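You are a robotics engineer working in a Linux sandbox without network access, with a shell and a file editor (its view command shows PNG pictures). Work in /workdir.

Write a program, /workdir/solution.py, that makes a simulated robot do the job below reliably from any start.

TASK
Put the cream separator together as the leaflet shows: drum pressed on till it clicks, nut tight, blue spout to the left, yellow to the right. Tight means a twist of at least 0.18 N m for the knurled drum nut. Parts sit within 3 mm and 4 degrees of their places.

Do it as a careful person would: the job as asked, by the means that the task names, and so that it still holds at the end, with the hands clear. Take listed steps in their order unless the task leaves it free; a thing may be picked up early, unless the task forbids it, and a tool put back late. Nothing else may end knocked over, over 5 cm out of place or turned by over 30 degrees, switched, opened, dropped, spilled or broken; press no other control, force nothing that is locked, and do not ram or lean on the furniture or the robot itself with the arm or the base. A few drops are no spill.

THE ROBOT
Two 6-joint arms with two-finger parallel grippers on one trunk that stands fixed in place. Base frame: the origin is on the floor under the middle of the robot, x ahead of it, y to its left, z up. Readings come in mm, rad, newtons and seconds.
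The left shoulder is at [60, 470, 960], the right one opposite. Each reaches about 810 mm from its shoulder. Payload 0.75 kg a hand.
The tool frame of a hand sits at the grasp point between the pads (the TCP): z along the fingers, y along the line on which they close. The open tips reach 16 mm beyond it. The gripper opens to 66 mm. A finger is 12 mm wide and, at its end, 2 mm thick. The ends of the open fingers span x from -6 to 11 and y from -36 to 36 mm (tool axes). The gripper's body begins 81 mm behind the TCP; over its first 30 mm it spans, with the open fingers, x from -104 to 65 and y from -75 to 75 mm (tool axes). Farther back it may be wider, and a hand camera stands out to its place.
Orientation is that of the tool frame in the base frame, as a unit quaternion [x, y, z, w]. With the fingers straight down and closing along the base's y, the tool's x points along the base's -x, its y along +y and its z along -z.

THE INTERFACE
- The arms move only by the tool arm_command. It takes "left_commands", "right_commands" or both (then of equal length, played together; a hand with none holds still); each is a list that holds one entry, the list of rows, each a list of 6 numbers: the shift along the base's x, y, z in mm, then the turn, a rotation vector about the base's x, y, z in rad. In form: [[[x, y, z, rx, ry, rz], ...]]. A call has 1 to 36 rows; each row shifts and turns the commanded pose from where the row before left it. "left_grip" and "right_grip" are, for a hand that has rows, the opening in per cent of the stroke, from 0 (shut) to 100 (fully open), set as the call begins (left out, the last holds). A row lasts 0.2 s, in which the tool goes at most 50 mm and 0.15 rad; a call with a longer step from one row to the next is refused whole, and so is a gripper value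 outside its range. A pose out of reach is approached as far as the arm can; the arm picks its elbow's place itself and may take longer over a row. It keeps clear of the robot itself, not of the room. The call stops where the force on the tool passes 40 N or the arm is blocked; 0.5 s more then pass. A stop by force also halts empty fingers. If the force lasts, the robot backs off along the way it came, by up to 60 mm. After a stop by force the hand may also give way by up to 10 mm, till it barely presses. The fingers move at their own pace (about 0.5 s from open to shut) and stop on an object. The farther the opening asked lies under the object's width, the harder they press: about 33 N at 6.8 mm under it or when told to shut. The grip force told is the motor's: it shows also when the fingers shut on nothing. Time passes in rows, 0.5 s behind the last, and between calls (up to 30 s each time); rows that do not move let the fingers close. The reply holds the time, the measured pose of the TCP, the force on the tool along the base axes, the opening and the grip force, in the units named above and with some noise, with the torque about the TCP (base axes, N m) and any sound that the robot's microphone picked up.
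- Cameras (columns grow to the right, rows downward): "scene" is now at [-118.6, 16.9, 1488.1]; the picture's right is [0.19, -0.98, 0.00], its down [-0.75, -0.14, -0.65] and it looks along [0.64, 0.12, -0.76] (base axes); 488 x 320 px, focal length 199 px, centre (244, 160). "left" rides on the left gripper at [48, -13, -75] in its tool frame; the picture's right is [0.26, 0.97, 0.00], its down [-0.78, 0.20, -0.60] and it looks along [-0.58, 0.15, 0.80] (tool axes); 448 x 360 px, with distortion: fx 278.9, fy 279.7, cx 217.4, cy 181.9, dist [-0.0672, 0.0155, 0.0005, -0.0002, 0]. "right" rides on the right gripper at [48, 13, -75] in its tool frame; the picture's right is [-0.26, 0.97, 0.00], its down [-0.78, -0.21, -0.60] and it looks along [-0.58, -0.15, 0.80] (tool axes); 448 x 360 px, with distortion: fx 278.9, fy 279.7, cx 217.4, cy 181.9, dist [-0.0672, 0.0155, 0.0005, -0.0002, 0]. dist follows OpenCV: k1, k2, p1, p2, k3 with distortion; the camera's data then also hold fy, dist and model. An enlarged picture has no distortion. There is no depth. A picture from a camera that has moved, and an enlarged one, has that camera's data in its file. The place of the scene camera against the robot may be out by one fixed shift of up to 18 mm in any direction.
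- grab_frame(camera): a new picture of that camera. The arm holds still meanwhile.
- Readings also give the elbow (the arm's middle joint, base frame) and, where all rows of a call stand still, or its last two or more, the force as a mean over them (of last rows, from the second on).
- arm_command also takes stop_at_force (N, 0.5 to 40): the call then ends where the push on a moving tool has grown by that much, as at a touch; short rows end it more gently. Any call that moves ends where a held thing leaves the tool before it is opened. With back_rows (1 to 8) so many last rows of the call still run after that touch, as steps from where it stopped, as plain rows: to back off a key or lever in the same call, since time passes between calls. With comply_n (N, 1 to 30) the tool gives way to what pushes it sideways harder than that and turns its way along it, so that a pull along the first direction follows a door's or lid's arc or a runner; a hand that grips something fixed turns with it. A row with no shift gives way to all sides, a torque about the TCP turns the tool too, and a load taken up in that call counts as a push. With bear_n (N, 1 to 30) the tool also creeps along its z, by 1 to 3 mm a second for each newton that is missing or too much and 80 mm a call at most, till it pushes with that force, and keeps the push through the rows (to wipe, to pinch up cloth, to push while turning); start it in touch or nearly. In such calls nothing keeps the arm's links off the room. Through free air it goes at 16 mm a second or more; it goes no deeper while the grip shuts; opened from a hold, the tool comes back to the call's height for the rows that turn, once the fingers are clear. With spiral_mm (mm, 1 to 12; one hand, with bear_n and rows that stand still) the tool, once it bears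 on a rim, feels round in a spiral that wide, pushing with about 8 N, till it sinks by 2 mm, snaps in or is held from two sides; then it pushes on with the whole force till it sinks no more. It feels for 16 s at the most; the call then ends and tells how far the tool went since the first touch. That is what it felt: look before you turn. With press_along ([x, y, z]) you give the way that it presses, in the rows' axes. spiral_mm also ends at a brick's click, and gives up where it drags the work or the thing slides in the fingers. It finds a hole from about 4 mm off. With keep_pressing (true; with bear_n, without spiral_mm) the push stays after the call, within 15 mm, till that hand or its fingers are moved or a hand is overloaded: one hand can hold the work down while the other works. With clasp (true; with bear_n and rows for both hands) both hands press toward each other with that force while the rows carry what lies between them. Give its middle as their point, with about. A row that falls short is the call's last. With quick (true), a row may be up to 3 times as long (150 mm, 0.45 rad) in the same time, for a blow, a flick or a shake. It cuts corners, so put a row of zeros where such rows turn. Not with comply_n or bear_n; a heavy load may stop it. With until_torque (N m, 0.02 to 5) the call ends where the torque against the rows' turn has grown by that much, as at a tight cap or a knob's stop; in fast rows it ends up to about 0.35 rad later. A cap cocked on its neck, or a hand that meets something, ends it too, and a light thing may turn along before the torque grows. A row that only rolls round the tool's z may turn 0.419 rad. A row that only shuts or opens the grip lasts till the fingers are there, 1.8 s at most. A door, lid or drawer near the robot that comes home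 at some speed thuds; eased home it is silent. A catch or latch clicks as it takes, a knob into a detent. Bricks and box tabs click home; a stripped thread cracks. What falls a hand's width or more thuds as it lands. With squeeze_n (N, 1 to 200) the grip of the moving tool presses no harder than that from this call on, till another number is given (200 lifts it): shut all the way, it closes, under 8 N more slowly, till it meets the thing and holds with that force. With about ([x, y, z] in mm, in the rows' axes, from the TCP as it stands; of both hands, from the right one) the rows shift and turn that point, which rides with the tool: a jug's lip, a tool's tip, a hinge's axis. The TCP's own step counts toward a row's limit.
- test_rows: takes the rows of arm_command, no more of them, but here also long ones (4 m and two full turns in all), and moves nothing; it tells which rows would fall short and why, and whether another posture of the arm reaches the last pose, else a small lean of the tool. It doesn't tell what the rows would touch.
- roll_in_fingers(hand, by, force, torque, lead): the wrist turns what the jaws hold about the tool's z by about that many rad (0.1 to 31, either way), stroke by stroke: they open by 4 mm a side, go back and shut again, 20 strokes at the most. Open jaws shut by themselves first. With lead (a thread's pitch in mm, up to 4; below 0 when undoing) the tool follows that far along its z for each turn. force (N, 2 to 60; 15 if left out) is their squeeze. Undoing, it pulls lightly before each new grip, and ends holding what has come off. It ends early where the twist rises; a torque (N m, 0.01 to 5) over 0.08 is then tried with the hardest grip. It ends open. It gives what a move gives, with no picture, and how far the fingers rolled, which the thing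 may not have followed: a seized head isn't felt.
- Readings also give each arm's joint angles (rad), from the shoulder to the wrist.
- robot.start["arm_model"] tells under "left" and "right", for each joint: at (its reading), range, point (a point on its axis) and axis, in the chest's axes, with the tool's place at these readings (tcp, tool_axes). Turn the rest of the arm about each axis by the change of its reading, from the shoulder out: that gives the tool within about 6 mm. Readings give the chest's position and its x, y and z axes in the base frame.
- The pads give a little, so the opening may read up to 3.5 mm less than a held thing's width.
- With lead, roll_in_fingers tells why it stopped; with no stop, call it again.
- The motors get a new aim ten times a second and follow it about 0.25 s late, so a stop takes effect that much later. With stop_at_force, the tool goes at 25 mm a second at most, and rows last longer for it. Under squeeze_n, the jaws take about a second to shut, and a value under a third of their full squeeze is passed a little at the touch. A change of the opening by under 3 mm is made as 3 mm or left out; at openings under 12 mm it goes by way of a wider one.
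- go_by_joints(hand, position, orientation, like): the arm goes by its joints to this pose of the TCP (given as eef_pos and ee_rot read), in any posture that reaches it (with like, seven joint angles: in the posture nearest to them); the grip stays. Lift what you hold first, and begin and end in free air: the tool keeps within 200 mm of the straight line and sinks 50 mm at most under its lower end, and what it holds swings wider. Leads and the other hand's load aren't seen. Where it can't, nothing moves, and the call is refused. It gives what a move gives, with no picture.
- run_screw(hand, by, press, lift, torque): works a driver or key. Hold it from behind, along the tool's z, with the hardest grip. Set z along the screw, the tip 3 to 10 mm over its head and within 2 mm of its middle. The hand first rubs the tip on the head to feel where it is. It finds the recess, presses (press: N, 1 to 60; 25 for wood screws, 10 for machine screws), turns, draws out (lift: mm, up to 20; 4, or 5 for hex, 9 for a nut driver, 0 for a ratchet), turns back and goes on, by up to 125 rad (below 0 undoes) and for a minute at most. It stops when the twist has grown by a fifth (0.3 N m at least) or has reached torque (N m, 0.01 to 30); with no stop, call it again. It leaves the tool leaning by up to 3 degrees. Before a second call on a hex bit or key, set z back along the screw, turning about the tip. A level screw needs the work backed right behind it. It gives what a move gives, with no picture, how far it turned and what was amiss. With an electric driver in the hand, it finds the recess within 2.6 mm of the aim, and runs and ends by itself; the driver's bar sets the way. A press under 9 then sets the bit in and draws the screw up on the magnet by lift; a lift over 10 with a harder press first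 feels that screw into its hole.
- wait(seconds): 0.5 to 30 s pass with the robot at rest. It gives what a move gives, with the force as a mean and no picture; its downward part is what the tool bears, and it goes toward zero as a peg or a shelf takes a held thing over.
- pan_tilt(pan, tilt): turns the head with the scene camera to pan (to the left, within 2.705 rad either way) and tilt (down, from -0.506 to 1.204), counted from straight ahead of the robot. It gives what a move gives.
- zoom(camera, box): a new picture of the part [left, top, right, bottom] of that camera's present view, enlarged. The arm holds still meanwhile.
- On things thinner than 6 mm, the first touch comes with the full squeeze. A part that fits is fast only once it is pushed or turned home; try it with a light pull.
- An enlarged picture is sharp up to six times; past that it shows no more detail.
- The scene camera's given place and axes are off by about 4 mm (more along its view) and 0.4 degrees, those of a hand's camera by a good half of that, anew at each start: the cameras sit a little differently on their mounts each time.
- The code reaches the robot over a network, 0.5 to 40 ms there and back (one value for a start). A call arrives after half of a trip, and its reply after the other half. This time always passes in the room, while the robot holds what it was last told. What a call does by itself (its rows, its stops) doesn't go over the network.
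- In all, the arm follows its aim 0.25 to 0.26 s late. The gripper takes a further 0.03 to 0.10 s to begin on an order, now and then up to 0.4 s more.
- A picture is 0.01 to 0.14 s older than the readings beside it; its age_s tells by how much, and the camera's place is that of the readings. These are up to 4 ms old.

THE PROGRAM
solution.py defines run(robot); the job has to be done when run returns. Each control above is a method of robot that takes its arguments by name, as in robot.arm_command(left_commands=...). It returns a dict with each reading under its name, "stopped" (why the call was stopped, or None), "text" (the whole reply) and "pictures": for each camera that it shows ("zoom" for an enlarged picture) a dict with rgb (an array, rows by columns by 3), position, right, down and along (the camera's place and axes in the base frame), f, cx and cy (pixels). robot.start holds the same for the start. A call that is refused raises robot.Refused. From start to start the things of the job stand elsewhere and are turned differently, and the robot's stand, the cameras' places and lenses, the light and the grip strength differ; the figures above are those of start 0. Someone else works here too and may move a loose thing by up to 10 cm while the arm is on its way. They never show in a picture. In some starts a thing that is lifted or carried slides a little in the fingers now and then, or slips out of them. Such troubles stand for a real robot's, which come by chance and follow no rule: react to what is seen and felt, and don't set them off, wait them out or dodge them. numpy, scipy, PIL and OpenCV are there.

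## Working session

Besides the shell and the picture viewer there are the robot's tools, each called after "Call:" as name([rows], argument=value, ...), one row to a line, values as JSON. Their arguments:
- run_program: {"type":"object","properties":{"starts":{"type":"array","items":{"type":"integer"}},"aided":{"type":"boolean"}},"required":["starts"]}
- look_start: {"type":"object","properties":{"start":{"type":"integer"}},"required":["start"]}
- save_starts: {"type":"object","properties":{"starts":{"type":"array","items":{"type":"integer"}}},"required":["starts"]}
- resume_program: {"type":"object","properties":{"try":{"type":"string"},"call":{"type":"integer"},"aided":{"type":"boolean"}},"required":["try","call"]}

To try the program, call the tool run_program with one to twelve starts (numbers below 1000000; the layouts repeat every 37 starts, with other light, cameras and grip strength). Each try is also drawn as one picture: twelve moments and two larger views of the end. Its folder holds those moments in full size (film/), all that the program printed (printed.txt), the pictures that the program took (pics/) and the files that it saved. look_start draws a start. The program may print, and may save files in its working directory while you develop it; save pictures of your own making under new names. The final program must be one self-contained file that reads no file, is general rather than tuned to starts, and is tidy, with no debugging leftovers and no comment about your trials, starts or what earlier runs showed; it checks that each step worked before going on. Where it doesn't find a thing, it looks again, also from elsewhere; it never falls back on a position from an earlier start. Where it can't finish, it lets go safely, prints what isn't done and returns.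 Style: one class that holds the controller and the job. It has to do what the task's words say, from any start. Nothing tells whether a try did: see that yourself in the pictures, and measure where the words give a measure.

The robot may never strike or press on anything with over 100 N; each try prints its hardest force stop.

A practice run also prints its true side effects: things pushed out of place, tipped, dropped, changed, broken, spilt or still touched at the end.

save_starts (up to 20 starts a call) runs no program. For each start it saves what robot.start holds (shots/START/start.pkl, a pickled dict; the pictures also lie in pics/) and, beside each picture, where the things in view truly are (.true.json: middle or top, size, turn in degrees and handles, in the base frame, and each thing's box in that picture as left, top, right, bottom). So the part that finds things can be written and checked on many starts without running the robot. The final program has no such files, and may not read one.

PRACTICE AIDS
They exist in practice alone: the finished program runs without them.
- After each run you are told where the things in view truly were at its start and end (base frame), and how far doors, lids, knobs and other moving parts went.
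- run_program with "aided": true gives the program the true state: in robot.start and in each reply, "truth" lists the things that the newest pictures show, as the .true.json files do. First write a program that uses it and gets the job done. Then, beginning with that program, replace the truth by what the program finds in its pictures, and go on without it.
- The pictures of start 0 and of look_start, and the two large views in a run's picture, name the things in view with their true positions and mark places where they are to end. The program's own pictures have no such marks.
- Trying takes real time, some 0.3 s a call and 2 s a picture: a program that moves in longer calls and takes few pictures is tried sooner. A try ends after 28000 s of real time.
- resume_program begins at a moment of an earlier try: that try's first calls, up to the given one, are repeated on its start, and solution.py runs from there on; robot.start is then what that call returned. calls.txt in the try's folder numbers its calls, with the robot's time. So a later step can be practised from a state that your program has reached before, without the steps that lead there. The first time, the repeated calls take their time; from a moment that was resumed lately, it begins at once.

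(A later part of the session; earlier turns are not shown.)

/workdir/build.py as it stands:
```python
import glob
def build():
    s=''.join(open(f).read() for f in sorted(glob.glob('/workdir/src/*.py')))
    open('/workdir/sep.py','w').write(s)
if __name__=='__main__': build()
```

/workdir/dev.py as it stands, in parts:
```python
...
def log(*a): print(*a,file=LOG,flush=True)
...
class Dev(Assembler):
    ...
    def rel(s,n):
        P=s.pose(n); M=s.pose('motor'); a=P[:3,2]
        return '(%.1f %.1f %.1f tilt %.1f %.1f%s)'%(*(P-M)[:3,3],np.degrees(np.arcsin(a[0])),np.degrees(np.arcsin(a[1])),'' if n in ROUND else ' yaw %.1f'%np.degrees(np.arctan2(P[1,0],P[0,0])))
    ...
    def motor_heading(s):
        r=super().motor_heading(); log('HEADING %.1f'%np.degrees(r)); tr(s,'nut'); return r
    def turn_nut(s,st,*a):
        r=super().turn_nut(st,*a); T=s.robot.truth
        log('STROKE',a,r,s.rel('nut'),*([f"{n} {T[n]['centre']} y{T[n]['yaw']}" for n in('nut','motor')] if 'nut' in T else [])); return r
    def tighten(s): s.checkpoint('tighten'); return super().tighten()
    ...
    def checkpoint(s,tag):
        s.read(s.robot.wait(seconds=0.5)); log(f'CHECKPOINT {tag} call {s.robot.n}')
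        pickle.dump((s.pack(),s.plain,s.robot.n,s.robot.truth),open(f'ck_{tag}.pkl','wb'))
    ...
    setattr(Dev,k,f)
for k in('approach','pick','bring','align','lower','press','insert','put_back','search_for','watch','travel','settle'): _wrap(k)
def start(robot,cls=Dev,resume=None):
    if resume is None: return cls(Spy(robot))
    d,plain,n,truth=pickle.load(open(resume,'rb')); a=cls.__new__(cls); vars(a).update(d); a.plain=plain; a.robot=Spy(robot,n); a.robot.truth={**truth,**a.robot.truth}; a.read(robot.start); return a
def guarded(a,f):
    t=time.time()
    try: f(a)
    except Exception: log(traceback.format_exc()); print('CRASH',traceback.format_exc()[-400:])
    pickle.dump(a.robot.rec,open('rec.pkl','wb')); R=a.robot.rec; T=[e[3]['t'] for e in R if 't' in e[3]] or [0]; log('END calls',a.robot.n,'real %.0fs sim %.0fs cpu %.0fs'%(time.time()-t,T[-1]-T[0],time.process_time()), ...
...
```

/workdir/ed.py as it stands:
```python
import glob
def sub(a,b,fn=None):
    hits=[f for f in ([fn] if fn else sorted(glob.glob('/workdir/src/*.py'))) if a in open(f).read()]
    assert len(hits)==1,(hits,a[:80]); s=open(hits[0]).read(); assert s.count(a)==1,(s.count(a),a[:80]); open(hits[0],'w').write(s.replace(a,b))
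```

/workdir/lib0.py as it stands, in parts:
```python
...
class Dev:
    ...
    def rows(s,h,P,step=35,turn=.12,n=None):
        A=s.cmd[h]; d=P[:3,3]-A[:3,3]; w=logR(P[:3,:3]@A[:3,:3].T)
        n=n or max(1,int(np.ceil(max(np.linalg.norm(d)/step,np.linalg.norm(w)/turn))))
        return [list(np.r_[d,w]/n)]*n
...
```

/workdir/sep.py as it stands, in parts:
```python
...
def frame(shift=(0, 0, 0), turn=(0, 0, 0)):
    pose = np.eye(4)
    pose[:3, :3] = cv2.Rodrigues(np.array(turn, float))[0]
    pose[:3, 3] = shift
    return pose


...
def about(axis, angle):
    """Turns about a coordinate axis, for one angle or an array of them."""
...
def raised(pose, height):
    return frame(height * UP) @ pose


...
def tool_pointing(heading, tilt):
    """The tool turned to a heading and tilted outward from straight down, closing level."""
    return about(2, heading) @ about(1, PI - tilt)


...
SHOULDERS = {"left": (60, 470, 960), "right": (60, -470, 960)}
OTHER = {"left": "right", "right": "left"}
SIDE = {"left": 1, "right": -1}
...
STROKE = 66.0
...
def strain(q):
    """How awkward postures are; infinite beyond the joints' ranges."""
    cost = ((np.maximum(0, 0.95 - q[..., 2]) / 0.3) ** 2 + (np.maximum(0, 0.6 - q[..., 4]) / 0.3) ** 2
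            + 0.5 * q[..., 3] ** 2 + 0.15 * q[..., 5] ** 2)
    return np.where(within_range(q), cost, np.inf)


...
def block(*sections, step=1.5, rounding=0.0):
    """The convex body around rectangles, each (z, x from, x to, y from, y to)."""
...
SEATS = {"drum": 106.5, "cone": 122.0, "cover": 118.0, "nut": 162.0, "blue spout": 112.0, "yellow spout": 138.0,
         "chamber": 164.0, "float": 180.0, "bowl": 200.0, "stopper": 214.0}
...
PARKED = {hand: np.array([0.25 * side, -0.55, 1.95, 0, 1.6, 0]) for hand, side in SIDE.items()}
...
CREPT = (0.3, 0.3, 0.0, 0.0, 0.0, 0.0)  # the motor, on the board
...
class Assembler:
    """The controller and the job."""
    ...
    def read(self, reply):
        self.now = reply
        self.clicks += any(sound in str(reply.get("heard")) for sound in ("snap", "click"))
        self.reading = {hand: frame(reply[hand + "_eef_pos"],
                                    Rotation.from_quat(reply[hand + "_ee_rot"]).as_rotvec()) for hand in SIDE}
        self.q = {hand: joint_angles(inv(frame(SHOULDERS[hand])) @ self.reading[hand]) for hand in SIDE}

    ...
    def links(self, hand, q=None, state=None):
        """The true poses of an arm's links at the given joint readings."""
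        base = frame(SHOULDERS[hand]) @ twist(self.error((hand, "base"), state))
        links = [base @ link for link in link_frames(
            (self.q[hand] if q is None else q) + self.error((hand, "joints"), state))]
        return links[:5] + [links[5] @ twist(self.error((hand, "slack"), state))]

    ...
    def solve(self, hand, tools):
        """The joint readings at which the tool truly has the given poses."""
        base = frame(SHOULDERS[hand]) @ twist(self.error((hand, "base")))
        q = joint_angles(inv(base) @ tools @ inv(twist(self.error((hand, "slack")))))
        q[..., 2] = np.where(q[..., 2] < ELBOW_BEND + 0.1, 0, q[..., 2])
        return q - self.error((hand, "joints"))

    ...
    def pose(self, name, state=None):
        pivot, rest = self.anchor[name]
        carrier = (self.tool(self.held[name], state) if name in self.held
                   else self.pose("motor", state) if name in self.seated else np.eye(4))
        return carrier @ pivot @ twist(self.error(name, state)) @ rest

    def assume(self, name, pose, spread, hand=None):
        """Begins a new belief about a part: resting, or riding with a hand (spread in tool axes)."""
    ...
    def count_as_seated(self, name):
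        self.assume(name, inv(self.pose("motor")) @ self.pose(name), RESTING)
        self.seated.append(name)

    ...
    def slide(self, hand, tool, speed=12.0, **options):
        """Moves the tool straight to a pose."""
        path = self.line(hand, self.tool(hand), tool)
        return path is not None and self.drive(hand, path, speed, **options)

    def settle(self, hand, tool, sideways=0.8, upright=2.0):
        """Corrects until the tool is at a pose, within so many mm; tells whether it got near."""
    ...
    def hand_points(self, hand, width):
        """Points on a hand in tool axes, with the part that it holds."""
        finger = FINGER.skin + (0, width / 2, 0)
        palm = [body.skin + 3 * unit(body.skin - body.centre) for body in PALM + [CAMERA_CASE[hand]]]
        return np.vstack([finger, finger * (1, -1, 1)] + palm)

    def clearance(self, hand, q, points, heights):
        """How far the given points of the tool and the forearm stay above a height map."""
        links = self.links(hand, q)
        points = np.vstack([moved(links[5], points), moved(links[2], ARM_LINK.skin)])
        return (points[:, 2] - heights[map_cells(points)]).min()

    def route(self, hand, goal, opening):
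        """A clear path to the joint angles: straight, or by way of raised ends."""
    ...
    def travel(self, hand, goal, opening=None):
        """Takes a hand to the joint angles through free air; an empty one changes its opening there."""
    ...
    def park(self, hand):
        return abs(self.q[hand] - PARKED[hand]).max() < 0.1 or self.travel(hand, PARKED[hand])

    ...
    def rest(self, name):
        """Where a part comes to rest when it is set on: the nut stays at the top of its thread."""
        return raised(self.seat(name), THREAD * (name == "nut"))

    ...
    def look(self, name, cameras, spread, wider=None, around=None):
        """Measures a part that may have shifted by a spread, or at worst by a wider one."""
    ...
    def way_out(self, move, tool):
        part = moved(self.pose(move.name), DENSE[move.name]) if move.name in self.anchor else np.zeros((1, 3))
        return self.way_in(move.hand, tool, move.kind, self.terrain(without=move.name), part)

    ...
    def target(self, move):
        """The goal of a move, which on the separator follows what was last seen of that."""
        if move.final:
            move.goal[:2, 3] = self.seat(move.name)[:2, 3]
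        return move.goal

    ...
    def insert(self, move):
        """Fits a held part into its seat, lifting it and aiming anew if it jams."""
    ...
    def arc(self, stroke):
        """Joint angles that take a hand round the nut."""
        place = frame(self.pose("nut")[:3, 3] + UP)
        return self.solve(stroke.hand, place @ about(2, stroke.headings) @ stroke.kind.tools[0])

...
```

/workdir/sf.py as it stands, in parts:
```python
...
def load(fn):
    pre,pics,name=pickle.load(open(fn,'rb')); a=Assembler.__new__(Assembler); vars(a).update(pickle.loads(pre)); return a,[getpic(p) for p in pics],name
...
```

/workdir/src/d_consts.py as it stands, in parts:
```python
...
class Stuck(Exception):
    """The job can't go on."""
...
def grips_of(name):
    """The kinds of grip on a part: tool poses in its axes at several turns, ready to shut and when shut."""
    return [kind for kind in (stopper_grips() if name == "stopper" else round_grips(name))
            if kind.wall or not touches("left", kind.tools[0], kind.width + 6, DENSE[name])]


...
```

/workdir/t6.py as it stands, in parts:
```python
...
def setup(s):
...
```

```bash
cd /workdir; grep EXP runs/028_start22/log.txt | cut -c1-170; cat > nutlog.py <<'EOF'
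import pickle,sys,numpy as np
for run in sys.argv[2:]:
    rec=pickle.load(open(f'runs/{run}/rec.pkl','rb')); print(run); out=[]
    for i,(n,k,kw,r) in enumerate(rec):
        if 'until_torque' in kw:
            h='left' if 'left_commands' in kw else 'right'; p=rec[i-1][3]; rows=np.array(kw[h+'_commands'][0]); nx=rec[i+1][3]
            out.append(f"{n} sq{rec[i-1][2].get('squeeze_n')} g{p[h+'_grasp_force']}>{r[h+'_grasp_force']} w{p[h+'_gripper_width']}>{r[h+'_gripper_width']} rows{len(rows)} {np.degrees(rows[:,5].sum()):.0f} M{p[h+'_moment']}>{r[h+'_moment']}>{nx[h+'_moment']} F{p[h+'_contact_force']}>{r[h+'_contact_force']} {(r['stopped'] or '')[:17]}")
    print('\n'.join(out[int(sys.argv[1]):][:16]))
EOF
python nutlog.py 15 029_start22 029_start5 029_start9; python nutlog.py 12 029_start34
```

```text
EXP rel 179 motor [515.0, 26.0] -90.0
EXP 17->9 sq200 g33.2 w27.4 {} stop False turned 44 Mz -0.09 -0.07 -0.08 F [-5.6, 4.4, 1.1] rel 196 motor [515.0, 26.0] -90.0
EXP 17->9 sq200 g32.5 w27.4 {} stop False turned 44 Mz 0.08 -0.07 -0.02 F [-4.1, 4.4, 0.5] rel 232 motor [515.0, 26.0] -90.0
EXP 3->23 sq4 g2.3 w28.1 {} stop False turned -102 Mz 0.09 0.14 0.09 F [-7.9, 4.4, 0.3] rel 189 motor [515.0, 26.0] -90.0
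EXP 11->15 sq4 g2.4 w28.8 {} stop False turned -22 Mz -0.01 0.03 0.06 F [-5.0, 3.5, 0.1] rel 189 motor [515.0, 26.0] -90.0
EXP 11->15 sq8 g7.6 w28.8 {} stop False turned -22 Mz -0.04 0.04 0.07 F [-5.2, 5.1, 0.2] rel 183 motor [515.0, 26.0] -90.0
EXP 11->15 sq8 g7.2 w28.5 {} stop False turned -22 Mz -0.04 0.1 0.05 F [-5.3, 3.9, 0.2] rel 183 motor [515.0, 26.0] -90.0
EXP 11->15 sq14 g13.4 w28.3 {} stop False turned -22 Mz 0.02 0.09 0.11 F [-6.9, 4.6, -0.1] rel 183 motor [515.0, 26.0] -90.0
EXP 11->15 sq14 g13.9 w28.3 {} stop False turned -22 Mz -0.16 0.06 0.09 F [-6.8, 4.6, -0.5] rel 183 motor [515.0, 26.0] -90.0
EXP 11->15 sq20 g19.5 w28.3 {} stop False turned -22 Mz -0.22 0.11 0.13 F [-4.9, 3.5, -0.3] rel 183 motor [515.0, 26.0] -90.0
EXP 11->15 sq20 g19.2 w28.3 {} stop False turned -22 Mz -0.01 0.14 0.14 F [-6.3, 5.3, -0.4] rel 183 motor [515.0, 25.0] -90.0
EXP 11->15 sq27 g27.7 w28.1 {} stop False turned -22 Mz -0.13 0.28 0.27 F [-6.2, 4.6, -1.1] rel 181 motor [515.0, 25.0] -90.0
EXP 11->15 sq27 g26.3 w28.1 {} stop False turned -22 Mz -0.07 0.18 0.23 F [-6.9, 5.4, 0.2] rel 181 motor [515.0, 25.0] -90.0
EXP 11->15 sq200 g33.3 w27.8 {} stop False turned -22 Mz -0.23 0.29 0.25 F [-6.3, 4.1, -0.5] rel 179 motor [515.0, 25.0] -90.0
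EXP 11->15 sq200 g33.2 w27.8 {} stop False turned -22 Mz -0.35 0.26 0.26 F [-4.3, 3.3, 0.0] rel 179 motor [515.0, 26.0] -90.0
EXP 12->14 sq0 g0.0 w46.0 {} stop False turned -11 Mz -0.02 0.07 0.09 F [-5.1, 3.1, 1.0] 
EXP 12->14 sq200 g32.9 w27.6 {} stop False turned -11 Mz -0.19 0.41 0.23 F [-5.4, 4.2, 0.5] rel 179 motor [515.0, 26.0] -90.0
EXP 12->14 sq0 g0.0 w45.5 {} stop False turned -12 Mz 0.01 0.02 0.03 F [-5.2, 3.2, 0.9] 
EXP 12->14 sq200 g33.1 w27.6 {} stop False turned -11 Mz 0.02 0.32 0.25 F [-4.7, 3.0, -0.7] rel 179 motor [515.0, 26.0] -90.0
EXP 12->14 sq0 g0.2 w45.5 {} stop False turned -12 Mz 0.02 0.06 0.05 F [-3.3, 1.3, 1.3] 
EXP 12->14 sq200 g32.9 w27.6 {} stop False turned -11 Mz 0.12 0.34 0.25 F [-4.8, 3.0, 0.3] rel 179 motor [515.0, 26.0] -90.0
EXP 11->15 sq200 g31.8 w27.4 {'until_torque': 0.12} stop True turned -8 Mz -0.24 -0.1 -0.02 F [-0.4, 1.1, 0.2] rel 179 motor [515.0, 26.0] -90.0
EXP 11->15 sq200 g32.5 w27.4 {'until_torque': 0.16} stop True turned -8 Mz -0.05 -0.33 -0.13 F [0.0, 1.2, 0.5] rel 179 motor [515.0, 26.0] -90.0
EXP 11->15 sq200 g32.7 w27.4 {'until_torque': 0.2} stop True turned -9 Mz -0.02 -0.29 -0.06 F [0.1, 0.7, 0.4] rel 179 motor [515.0, 26.0] -90.0
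EXP 11->15 sq200 g33.3 w27.4 {'until_torque': 0.24} stop True turned -10 Mz -0.1 -0.11 0.02 F [0.9, 0.8, 0.9] rel 179 motor [515.0, 26.0] -90.0
EXP 11->15 sq200 g32.7 w27.4 {'until_torque': 0.28} stop True turned -11 Mz -0.11 0.05 0.09 F [-1.4, 1.7, 3.1] rel 179 motor [515.0, 26.0] -90.0
EXP 11->15 sq0 g0.0 w46.2 {'until_torque': 0.04} stop False turned -22 Mz 0.04 0.06 0.06 F [-4.7, 2.9, 1.4] 
EXP 11->15 sq0 g0.0 w46.2 {'until_torque': 0.08} stop False turned -22 Mz 0.0 0.03 0.06 F [-4.4, 3.7, 0.7] 
EXP 11->15 sq0 g0.0 w46.2 {'until_torque': 0.12} stop False turned -22 Mz 0.06 0.0 0.06 F [-5.1, 2.3, 1.2] 
029_start22
342 sq8 g8.8>7.9 w28.1>27.8 rows23 -127 M[0.07, -0.03, 0.0]>[-0.09, -0.15, 0.03]>[-0.09, -0.01, -0.02] F[-3.5, 5.1, 1.7]>[-8.2, 5.7, 2.4] 
348 sq8 g8.6>8.0 w28.1>27.8 rows23 -128 M[0.02, 0.09, -0.01]>[-0.13, -0.18, 0.1]>[-0.1, 0.04, -0.02] F[1.1, -3.2, 1.8]>[-8.9, 5.2, 2.7] 
354 sq200 g33.2>33.1 w27.6>27.4 rows6 -21 M[-0.07, -0.11, -0.05]>[0.09, -0.25, 0.03]>[-0.02, -0.06, 0.07] F[-0.6, 1.9, 0.4]>[-0.6, 0.0, 4.0] 
361 sq8 g8.4>8.7 w28.5>28.3 rows23 -127 M[0.1, -0.05, 0.08]>[-0.03, -0.15, 0.19]>[0.0, 0.09, -0.03] F[3.9, -9.7, 0.7]>[-8.3, 3.7, 4.5] 
368 sq200 g33.4>32.6 w27.1>27.4 rows6 -21 M[-0.15, 0.2, -0.09]>[-0.13, 0.27, -0.12]>[-0.03, -0.03, 0.0] F[-2.0, 3.4, 1.3]>[-0.9, 1.0, 1.8] stopped in row 4 
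377 sq200 g32.9>33.0 w27.6>27.1 rows6 -21 M[-0.03, -0.13, -0.05]>[0.04, -0.28, 0.45]>[-0.05, -0.03, 0.06] F[3.2, -2.8, 0.4]>[0.1, -3.7, 0.6] 
383 sq8 g5.1>6.9 w27.1>24.6 rows23 -127 M[-0.07, -0.08, 0.06]>[-0.05, 0.08, 0.23]>[-0.07, 0.11, 0.09] F[0.0, 2.1, 2.2]>[-18.4, 3.8, 2.4] 
029_start5
303 sq8 g8.0>5.9 w28.5>27.9 rows25 -142 M[-0.09, 0.03, -0.07]>[0.05, -0.11, 0.16]>[-0.04, -0.04, 0.02] F[-5.8, -1.4, -0.7]>[-5.5, -5.8, 2.2] 
311 sq200 g31.7>32.3 w27.9>27.9 rows6 -21 M[-0.01, -0.09, -0.07]>[0.25, -0.04, 0.05]>[0.0, -0.08, 0.07] F[-4.6, -1.7, 0.5]>[1.9, 0.9, 2.0] 
318 sq8 g7.6>9.8 w27.6>28.1 rows25 -142 M[0.02, 0.09, 0.09]>[0.0, -0.08, 0.2]>[-0.12, 0.0, 0.02] F[6.5, 1.8, 1.8]>[-7.9, -6.6, 0.9] 
326 sq200 g31.8>30.2 w27.7>27.4 rows6 -21 M[0.12, 0.05, -0.01]>[-0.09, 0.05, -0.16]>[-0.01, -0.02, 0.0] F[-5.3, -3.4, 1.5]>[0.5, -0.1, 0.9] stopped in row 6 
332 sq200 g32.0>32.0 w27.9>27.4 rows6 -21 M[-0.2, 0.03, -0.04]>[0.28, -0.06, 0.34]>[0.06, -0.05, 0.03] F[3.0, 2.2, 0.6]>[1.6, -1.2, 1.5] 
346 sq200 g32.4>32.3 w27.9>27.4 rows6 -21 M[-0.06, 0.08, 0.11]>[-0.07, 0.09, 0.0]>[0.0, 0.02, 0.02] F[7.7, 2.3, -0.1]>[0.3, 1.3, 0.2] stopped in row 6 
353 sq200 g32.0>31.7 w27.9>27.4 rows6 -21 M[-0.08, 0.22, 0.11]>[-0.1, 0.02, -0.22]>[-0.07, 0.06, -0.04] F[5.3, 2.6, 0.3]>[-1.2, 0.1, 1.6] stopped in row 6 
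029_start9
295 sq8 g7.6>9.3 w28.6>27.4 rows23 -129 M[0.12, 0.01, -0.1]>[0.08, -0.18, 0.03]>[0.01, -0.1, 0.06] F[-7.5, -4.8, 0.2]>[-0.4, -7.6, -0.7] 
306 sq200 g29.1>28.7 w27.2>27.2 rows6 -22 M[0.12, 0.19, 0.09]>[0.21, 0.02, 0.09]>[0.05, -0.03, 0.02] F[6.3, 4.5, 0.6]>[4.8, 4.9, 0.9] 
316 sq8 g7.3>6.2 w28.6>28.0 rows23 -128 M[-0.03, -0.02, 0.03]>[0.05, -0.13, 0.05]>[0.06, -0.05, 0.03] F[-1.5, -0.2, 0.8]>[-2.8, -6.4, 1.2] 
325 sq200 g29.3>28.1 w27.9>27.3 rows6 -22 M[0.03, 0.11, 0.08]>[0.23, 0.05, 0.09]>[0.07, 0.02, 0.06] F[6.9, 6.3, -0.1]>[2.1, 0.3, 2.5] 
334 sq8 g7.9>5.6 w28.6>27.9 rows23 -129 M[-0.01, -0.14, -0.06]>[0.06, -0.15, 0.1]>[-0.04, -0.02, 0.09] F[-6.8, -4.4, 0.1]>[-2.8, -6.7, 2.5] 
343 sq200 g29.2>29.1 w27.9>27.4 rows6 -22 M[-0.1, -0.05, 0.06]>[-0.05, 0.03, -0.18]>[-0.09, 0.04, -0.01] F[7.4, 6.6, -0.3]>[-0.4, 0.6, 0.5] stopped in row 6 
352 sq200 g29.4>28.6 w27.9>27.4 rows6 -23 M[-0.05, 0.08, 0.08]>[0.26, 0.04, 0.39]>[0.02, -0.06, 0.06] F[3.1, 2.1, 0.4]>[-0.4, -2.6, 3.6] 
358 sq8 g6.9>6.5 w28.6>28.4 rows23 -129 M[-0.11, 0.12, 0.08]>[0.08, 0.03, 0.03]>[-0.02, -0.05, 0.05] F[6.9, 2.1, 4.2]>[-0.4, -3.3, 1.9] 
366 sq200 g28.9>29.2 w27.9>27.4 rows6 -22 M[0.17, 0.11, 0.17]>[0.26, 0.04, 0.38]>[0.03, -0.01, 0.06] F[7.5, 7.2, -0.9]>[-1.9, -2.5, 2.2] 
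377 sq8 g7.3>6.9 w28.6>25.8 rows23 -129 M[-0.06, -0.12, -0.02]>[0.07, -0.03, 0.13]>[-0.05, -0.03, 0.0] F[-1.3, -0.7, 0.2]>[-0.1, -10.3, -0.4] 
386 sq200 g29.4>29.3 w27.2>27.4 rows6 -23 M[0.06, -0.17, -0.09]>[0.17, -0.02, 0.42]>[-0.12, -0.04, 0.03] F[7.1, 3.2, -0.8]>[4.7, -1.7, 3.2] 
393 sq8 g5.9>7.6 w28.4>28.1 rows23 -128 M[0.1, 0.02, -0.02]>[-0.03, -0.09, 0.11]>[-0.05, -0.03, 0.02] F[2.1, 2.4, -0.1]>[-4.7, -7.2, 0.7] 
400 sq200 g28.8>29.1 w27.9>27.3 rows6 -22 M[0.01, -0.02, -0.02]>[0.04, -0.12, -0.02]>[0.0, 0.06, -0.11] F[7.2, 7.7, -0.1]>[0.5, -0.3, 0.3] stopped in row 6 
408 sq200 g28.9>29.2 w27.9>27.3 rows6 -23 M[0.17, 0.03, 0.02]>[0.27, 0.06, 0.32]>[0.02, 0.01, 0.05] F[4.8, 3.7, -0.4]>[0.9, -1.9, 3.5] 
413 sq8 g7.8>7.4 w28.6>28.4 rows23 -129 M[-0.07, 0.08, -0.04]>[0.03, 0.05, 0.13]>[-0.03, 0.02, 0.04] F[-3.9, -1.8, 0.6]>[-5.4, -7.6, 2.0] 
419 sq200 g28.7>29.2 w27.9>27.3 rows6 -22 M[-0.06, 0.01, -0.01]>[0.28, 0.0, 0.39]>[-0.1, 0.0, -0.04] F[-1.5, 0.8, 0.1]>[2.4, -0.6, 2.4] 
029_start34
309 sq8 g8.2>8.0 w27.8>27.8 rows26 -151 M[0.01, -0.02, 0.08]>[0.04, -0.15, 0.04]>[-0.02, -0.06, 0.06] F[2.1, 0.7, 0.9]>[-2.3, -7.3, 0.1] 
314 sq8 g9.6>9.0 w27.8>27.8 rows26 -151 M[-0.08, -0.04, 0.06]>[0.05, -0.07, 0.11]>[0.04, -0.09, -0.01] F[-2.1, -0.8, 1.7]>[-1.3, -6.0, -0.4] 
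324 sq200 g33.2>33.0 w27.4>27.3 rows6 -20 M[-0.03, -0.02, 0.03]>[0.25, -0.02, 0.05]>[0.06, -0.04, 0.01] F[6.3, 5.3, 0.7]>[3.5, 2.9, 0.6] 
332 sq8 g6.9>7.9 w28.2>28.6 rows26 -151 M[-0.09, 0.12, 0.06]>[-0.02, -0.05, 0.15]>[-0.02, -0.01, 0.03] F[4.1, 0.7, 2.9]>[-5.7, -9.8, 2.1] 
340 sq200 g33.0>33.2 w27.8>27.1 rows6 -20 M[-0.11, -0.01, -0.02]>[-0.02, 0.05, -0.13]>[0.01, -0.03, -0.01] F[6.6, 5.5, -0.8]>[4.1, 3.1, -0.8] stopped in row 6 
349 sq200 g32.9>33.0 w27.8>27.1 rows6 -20 M[-0.05, -0.06, -0.07]>[0.22, -0.12, 0.18]>[0.0, -0.07, 0.04] F[5.8, 4.8, 0.6]>[3.9, 1.5, 1.3] 
355 sq8 g8.5>6.5 w28.1>28.2 rows26 -151 M[-0.03, -0.04, 0.0]>[-0.01, -0.09, 0.21]>[-0.05, -0.04, 0.09] F[-4.5, -3.1, 1.3]>[-6.0, -6.5, 2.1] 
361 sq200 g33.2>33.2 w27.8>27.1 rows6 -20 M[0.14, -0.1, 0.09]>[0.22, 0.03, 0.17]>[0.03, -0.04, 0.03] F[1.8, 1.8, -0.4]>[2.5, 1.4, 2.0] 
371 sq8 g7.6>7.8 w28.1>25.1 rows26 -151 M[-0.04, -0.07, 0.05]>[-0.04, -0.11, 0.2]>[-0.09, -0.01, 0.04] F[-9.3, -4.4, 0.9]>[-4.3, -15.5, 0.8] 
381 sq200 g32.2>24.6 w24.6>0.0 rows6 -20 M[0.18, -0.15, -0.04]>[-0.02, 0.08, -0.03]>[-0.02, 0.06, 0.01] F[6.1, 4.8, -1.2]>[1.8, 1.6, 0.0] stopped in row 4 
391 sq8 g7.0>6.2 w27.8>25.9 rows26 -151 M[-0.04, 0.04, 0.09]>[0.0, -0.17, 0.02]>[-0.05, 0.04, 0.05] F[6.7, 3.2, -0.2]>[-0.1, -7.6, 0.5] 
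399 sq200 g33.0>33.3 w27.8>27.1 rows6 -20 M[0.05, 0.11, 0.2]>[0.12, -0.04, 0.41]>[0.04, -0.04, 0.04] F[6.1, 4.7, -0.2]>[6.0, 3.5, 1.4] 
407 sq8 g9.2>6.5 w28.2>25.9 rows26 -152 M[-0.14, 0.05, 0.09]>[0.06, -0.15, 0.15]>[-0.05, 0.0, -0.05] F[3.0, 0.1, 3.3]>[3.3, -5.2, 1.4] 
416 sq200 g33.1>33.3 w27.8>27.1 rows6 -20 M[0.01, -0.23, -0.06]>[0.25, -0.01, 0.32]>[0.06, -0.03, 0.03] F[4.9, 3.9, -0.6]>[4.8, 3.2, 0.1] 
425 sq8 g7.2>6.8 w28.2>25.9 rows26 -152 M[-0.1, 0.06, 0.09]>[0.04, -0.15, 0.17]>[0.02, -0.04, 0.1] F[5.6, 2.2, 4.4]>[2.4, -5.0, 2.9] 
435 sq200 g32.5>33.1 w27.8>27.1 rows6 -20 M[-0.07, -0.03, -0.05]>[0.08, 0.01, 0.21]>[0.06, -0.05, 0.01] F[7.8, 5.4, -0.4]>[4.4, 2.6, 2.1] 
```

```bash
cd /workdir; export OMP_NUM_THREADS=1; cat > /tmp/e3.py <<'EOF'
from ed import sub
sub('''    def widest_stroke(self):
        """The hand, the grip and the headings, clockwise, that turn the nut farthest in one go."""
        terrain, seat, found = self.terrain(without="nut"), self.seat("nut"), []
        for hand, kind in itertools.product(SIDE, grips_of("nut")[4:10]):
            points = self.hand_points(hand, kind.opening)[::3]
            headings = np.arctan2(*(seat[:2, 3] - SHOULDERS[hand][:2])[::-1]) + np.radians(np.arange(90, -91, -5))
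''','''    def rim_holds(self, hand):
        """Tool poses, in the motor's axes, that lay the open fingers on its rim; the best come first."""
        motor, terrain, found = self.pose("motor"), self.terrain(hand, without="motor"), []
        points = self.hand_points(hand, STROKE)
        for swing, tilt in itertools.product(np.radians(np.arange(-10, 61, 10)), np.radians(np.arange(40, 66, 5))):
            tool = (about(2, bearing(hand, motor) - SIDE[hand] * swing) @ frame(RIM_PLACE) @ tool_pointing(0, tilt)
                    @ frame(-FINGER_UNDERSIDE))
            low, high = (self.solve(hand, raised(motor @ tool, rise)) for rise in (0, 30))
            if max(strain(low), strain(high)) < np.inf and self.clearance(hand, low, points, terrain.narrow) > 4:
                found.append((strain(low) - 2.5 * swing + 8 * (tilt - 0.95) ** 2, tool))
        return [tool for _, tool in sorted(found, key=lambda entry: entry[0])]

    def hold_down(self, hand):
        """Presses the motor on to the board, so that it doesn't turn with the nut; tells whether that worked."""
        for tool in self.rim_holds(hand)[:4]:
            if self.travel(hand, self.solve(hand, raised(self.pose("motor") @ tool, 30)), STROKE):
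                self.look("motor", [hand], CREPT)
                self.settle(hand, raised(self.pose("motor") @ tool, 12), 1.2, 2.5)
                for push in (HOLD_DOWN / 3, HOLD_DOWN):
                    self.slide(hand, self.pose("motor") @ tool, 5.0, push=push, learn=False)
                return True
        return False

    def widest_stroke(self, hands):
        """The hand, the grip and the headings, clockwise, that turn the nut farthest in one go."""
        seat, found = self.seat("nut"), []
        terrains = {hand: self.terrain(hand, without="nut") for hand in hands}
        for hand, kind in itertools.product(hands, grips_of("nut")[4:10]):
            points, terrain = self.hand_points(hand, kind.opening)[::3], terrains[hand]
            headings = bearing(hand, seat) + np.radians(np.arange(90, -91, -5))
''')
sub('''def within_range(q, slack=0.0):''','''def bearing(hand, pose):
    """The heading from a hand's shoulder to a pose."""
    return np.arctan2(*(pose[:2, 3] - SHOULDERS[hand][:2])[::-1])


def within_range(q, slack=0.0):''')
sub('''        heading = np.arctan2(*(target[:2] - SHOULDERS[hand][:2])[::-1])
''','''        heading = bearing(hand, frame(target))
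''')
sub('''LABEL_WIDTH = 1.05 ''','''HOLD_DOWN = 18.0                        # N
RIM_PLACE = (-44, 0, 118.1)             # midway between where the open fingers lie on the motor's rim
LABEL_WIDTH = 1.05 ''')
sub('''PAD = block(''','''FINGER_UNDERSIDE = np.array([-6.0, 0, 0])
PAD = block(''')
EOF
PYTHONPATH=. python /tmp/e3.py; python build.py
cat > t11.py <<'EOF'
from t6 import *
for s in map(int,sys.argv[1:]):
    a=setup(s)
    for n in list(SEATS)[:4]: a.assume(n,a.rest(n),[0]*6); a.count_as_seated(n)
    st=a.widest_stroke(list(SIDE)); h=st.hand; o=OTHER[h]; R=a.rim_holds(o); out=f"{s} {a.pose('motor')[:2,3]} {h} arc {np.degrees(np.ptp(st.headings)):.0f} holds {len(R)}"
    if R:
        T=a.pose('motor')@R[0]; a.q[o]=a.solve(o,T); a.reading[o]=a.tool(o); s2=a.widest_stroke([h]); f=lambda T:np.degrees(np.arccos(-T[2,2]))
        out+=f" tilt {f(T):.0f} head {np.degrees(np.arctan2(T[1,2],T[0,2])):.0f} strain {strain(a.q[o]):.1f} -> arc {np.degrees(s2.headings[[0,-1]]).round()} {np.degrees(np.ptp(s2.headings)):.0f} tilt {f(s2.kind.tools[0]):.0f}"
        a.q[h]=PARKED[h]; mid=len(s2.headings)//2; w=a.way_out(s2,a.links(h,a.arc(s2)[mid])[5]); out+=f" way {w is not None} route {w is not None and a.route(h,a.solve(h,w),46) is not None}"
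    print(out,flush=True)
EOF
(python t11.py $(seq 0 18) > /tmp/a.txt 2>&1 &); python t11.py $(seq 19 36); sleep 3; cat /tmp/a.txt
```

```text
19 [565.  75.] left arc 120 holds 26 tilt 55 head 77 strain 0.8 -> arc [-18. -98.] 80 tilt 52 way True route True
20 [615. -25.] right arc 70 holds 26 tilt 55 head -72 strain 0.8 -> arc [74. 24.] 50 tilt 52 way True route True
21 [515. -25.] right arc 120 holds 36 tilt 50 head -97 strain 0.8 -> arc [104.  24.] 80 tilt 45 way True route True
22 [515.  25.] left arc 120 holds 36 tilt 50 head 97 strain 0.8 -> arc [ -24. -104.] 80 tilt 45 way True route True
23 [515. -25.] right arc 120 holds 36 tilt 50 head -97 strain 0.8 -> arc [104.  24.] 80 tilt 45 way True route True
24 [515.  25.] left arc 120 holds 36 tilt 50 head 97 strain 0.8 -> arc [ -24. -104.] 80 tilt 45 way True route True
25 [ 515. -125.] right arc 170 holds 25 tilt 55 head -83 strain 0.9 -> arc [122.  12.] 110 tilt 45 way True route True
26 [515. -25.] right arc 120 holds 36 tilt 50 head -97 strain 0.8 -> arc [104.  24.] 80 tilt 45 way True route True
27 [515. -25.] right arc 120 holds 36 tilt 50 head -97 strain 0.8 -> arc [104.  24.] 80 tilt 45 way True route True
28 [565. -75.] right arc 120 holds 25 tilt 55 head -77 strain 0.8 -> arc [98. 18.] 80 tilt 52 way True route True
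29 [465. -75.] right arc 170 holds 36 tilt 50 head -103 strain 0.8 -> arc [129.  19.] 110 tilt 45 way True route True
30 [ 515. -125.] right arc 170 holds 25 tilt 55 head -83 strain 0.9 -> arc [122.  12.] 110 tilt 45 way True route True
31 [515. -25.] right arc 120 holds 36 tilt 50 head -97 strain 0.8 -> arc [104.  24.] 80 tilt 45 way True route True
32 [515.  25.] left arc 120 holds 36 tilt 50 head 97 strain 0.8 -> arc [ -24. -104.] 80 tilt 45 way True route True
33 [565. -75.] right arc 120 holds 26 tilt 55 head -77 strain 0.8 -> arc [98. 18.] 80 tilt 52 way True route True
34 [515. -75.] right arc 150 holds 27 tilt 50 head -90 strain 0.7 -> arc [116.  31.] 85 tilt 45 way True route True
35 [515. -75.] right arc 150 holds 28 tilt 50 head -90 strain 0.7 -> arc [116.  31.] 85 tilt 45 way True route True
36 [515. -25.] right arc 120 holds 36 tilt 50 head -97 strain 0.8 -> arc [104.  24.] 80 tilt 45 way True route True
0 [565.  25.] left arc 100 holds 31 tilt 50 head 84 strain 0.7 -> arc [-31. -91.] 60 tilt 52 way True route True
1 [ 515. -125.] right arc 170 holds 25 tilt 55 head -83 strain 0.9 -> arc [122.  12.] 110 tilt 45 way True route True
2 [515. -25.] right arc 120 holds 36 tilt 50 head -97 strain 0.8 -> arc [104.  24.] 80 tilt 45 way True route True
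3 [515. -75.] right arc 150 holds 28 tilt 50 head -90 strain 0.7 -> arc [116.  31.] 85 tilt 45 way True route True
4 [515. -25.] right arc 120 holds 36 tilt 50 head -97 strain 0.8 -> arc [104.  24.] 80 tilt 45 way True route True
5 [ 565. -125.] right arc 140 holds 14 tilt 55 head -70 strain 1.1 -> arc [104.  24.] 80 tilt 45 way True route True
6 [565. -75.] right arc 120 holds 26 tilt 55 head -77 strain 0.8 -> arc [98. 18.] 80 tilt 52 way True route True
7 [ 565. -125.] right arc 140 holds 14 tilt 55 head -70 strain 1.1 -> arc [104.  24.] 80 tilt 45 way True route True
8 [515. -25.] right arc 120 holds 36 tilt 50 head -97 strain 0.8 -> arc [104.  24.] 80 tilt 45 way True route True
9 [515. -25.] right arc 120 holds 36 tilt 50 head -97 strain 0.8 -> arc [104.  24.] 80 tilt 45 way True route True
10 [515. -25.] right arc 120 holds 36 tilt 50 head -97 strain 0.8 -> arc [104.  24.] 80 tilt 45 way True route True
11 [515. -25.] right arc 120 holds 36 tilt 50 head -97 strain 0.8 -> arc [104.  24.] 80 tilt 45 way True route True
12 [515. -25.] right arc 120 holds 34 tilt 50 head -97 strain 0.8 -> arc [104.  24.] 80 tilt 45 way True route True
13 [515. -25.] right arc 120 holds 34 tilt 50 head -97 strain 0.8 -> arc [104.  24.] 80 tilt 45 way True route True
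14 [515. -25.] right arc 120 holds 36 tilt 50 head -97 strain 0.8 -> arc [104.  24.] 80 tilt 45 way True route True
15 [515. -25.] right arc 120 holds 36 tilt 50 head -97 strain 0.8 -> arc [104.  24.] 80 tilt 45 way True route True
16 [565.  75.] left arc 120 holds 26 tilt 55 head 77 strain 0.8 -> arc [-18. -98.] 80 tilt 52 way True route True
17 [515.  75.] left arc 150 holds 28 tilt 50 head 90 strain 0.7 -> arc [ -31. -116.] 85 tilt 45 way True route True
18 [515. -25.] right arc 120 holds 36 tilt 50 head -97 strain 0.8 -> arc [104.  24.] 80 tilt 45 way True route True
```

```bash
cd /workdir; export OMP_NUM_THREADS=1; cat > /tmp/e4.py <<'EOF'
from ed import sub
sub('''        stroke = self.widest_stroke()
        if stroke is None:
            raise Stuck("no hand can turn the nut")
        hand, middle, last = stroke.hand, len(stroke.headings) // 2, len(stroke.headings) - 1
        self.park(OTHER[hand])
''','''        for hand in SIDE:
            self.park(hand)
        stroke = self.widest_stroke(SIDE)
        if stroke and self.hold_down(OTHER[stroke.hand]):
            stroke = self.widest_stroke([stroke.hand])
        if stroke is None:
            raise Stuck("no hand can turn the nut")
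        hand, middle, last = stroke.hand, len(stroke.headings) // 2, len(stroke.headings) - 1
''')
EOF
PYTHONPATH=. python /tmp/e4.py; python build.py; grep CHECKP runs/029_start{9,34,22,5}/log.txt | grep tigh
python - <<'EOF'
s=open('/workdir/dev.py').read()
s=s.replace("""        log('STROKE',a,r,s.rel('nut'),*([f"{n} {T[n]['centre']} y{T[n]['yaw']}" for n in('nut','motor')] if 'nut' in T else [])); return r""",
"""        o=OTHER[st.hand]; log('STROKE',a,r,'h%.1f'%(s.pose('nut')-s.pose('motor'))[2,3],*([f"rel {(T['nut']['yaw']-T['motor']['yaw'])%360:.0f} z{T['nut']['centre'][2]:.0f} motor {T['motor']['centre'][:2]} {T['motor']['yaw']:.0f}"] if 'nut' in T and 'motor' in T else []),'helper',np.round(s.now[o+'_contact_force']).astype(int),(s.tool(o)-s.pose('motor'))[:3,3].round(1)); return r""")
s=s.replace("for k in('approach',","for k in('hold_down','approach',")
open('/workdir/dev.py','w').write(s)
EOF
cat > solution.py <<'EOF'
import sys; sys.path.insert(0,'/workdir')
from dev import *
class E(Dev):
    def go_round(s,st,i):
        s.st=st; return super().go_round(st,i)
    def way_out(a,st,tool):
        if getattr(a,'st',None) is st and not getattr(a,'did',0):
            a.did=1; a.checkpoint('tight'); n=len(st.headings)-1; m=n//2; log('ABUSE')
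            for k in range(3): a.turn_nut(st,0,n,8)
            for k in range(4): a.turn_nut(st,m-2,m+2,200)
            for k in range(2): a.turn_nut(st,m-4,m+4,200)
            a.turn_nut(st,m,m+1,8); a.go_round(st,m); tool=a.tool(st.hand)
        return super().way_out(st,tool)
def job(a):
    Assembler.tighten(a)
    for h in SIDE: a.park(h)
    a.motor_heading()
def run(robot): guarded(start(robot,E,resume='/workdir/runs/029_start9/ck_tighten.pkl'),job)
EOF
```

```text
runs/029_start9/log.txt:CHECKPOINT tighten call 205
runs/029_start34/log.txt:CHECKPOINT tighten call 235
runs/029_start22/log.txt:CHECKPOINT tighten call 243
runs/029_start5/log.txt:CHECKPOINT tighten call 191
```

Call:
resume_program(try="029_start9", call=205, aided=true)

```text
start 9: the program ran to its end; ended at 911 s after 333 calls; force stops 0; side effects: none; picture: runs/030_start9/film.png
truly, at the start (base frame, mm): dividing cone middle [284.0, -60.0, 772.0], turned -18.0 degrees; drum cover middle [381.0, -154.0, 780.0], turned -106.0 degrees; skim milk spout middle [553.0, -310.0, 774.0], turned -1.0 degrees; cream spout middle [365.0, -312.0, 774.0], turned 179.0 degrees; float chamber middle [370.0, 147.0, 779.0], turned -90.0 degrees; milk float middle [290.0, 296.0, 767.0], turned -52.0 degrees; separator bowl middle [530.0, 273.0, 800.0], turned -90.0 degrees; milk stopper middle [578.0, 142.0, 810.0], turned -56.0 degrees; separator drum middle [350.0, 25.0, 792.0], turned -90.0 degrees; knurled drum nut middle [447.0, -138.0, 764.0], turned 100.0 degrees; separator motor middle [515.0, -25.0, 820.0], turned -90.0 degrees; dairy board middle [465.0, -25.0, 764.0], turned -90.0 degrees
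truly, at the end (base frame, mm): drum cover middle [523.0, -42.0, 898.0], turned -87.0 degrees; skim milk spout middle [552.0, -312.0, 774.0], turned -1.0 degrees; cream spout middle [365.0, -314.0, 774.0], turned 179.0 degrees; float chamber middle [370.0, 145.0, 779.0], turned -90.0 degrees; milk float middle [287.0, 295.0, 766.0], turned -55.0 degrees; separator bowl middle [530.0, 271.0, 800.0], turned -90.0 degrees; milk stopper middle [578.0, 140.0, 810.0], turned -56.0 degrees; separator drum middle [523.0, -41.0, 899.0], turned -115.0 degrees; knurled drum nut middle [523.0, -41.0, 926.0], turned 31.0 degrees
The nut is down and was twisted with the hardest grip, but the twist could not be felt.
```

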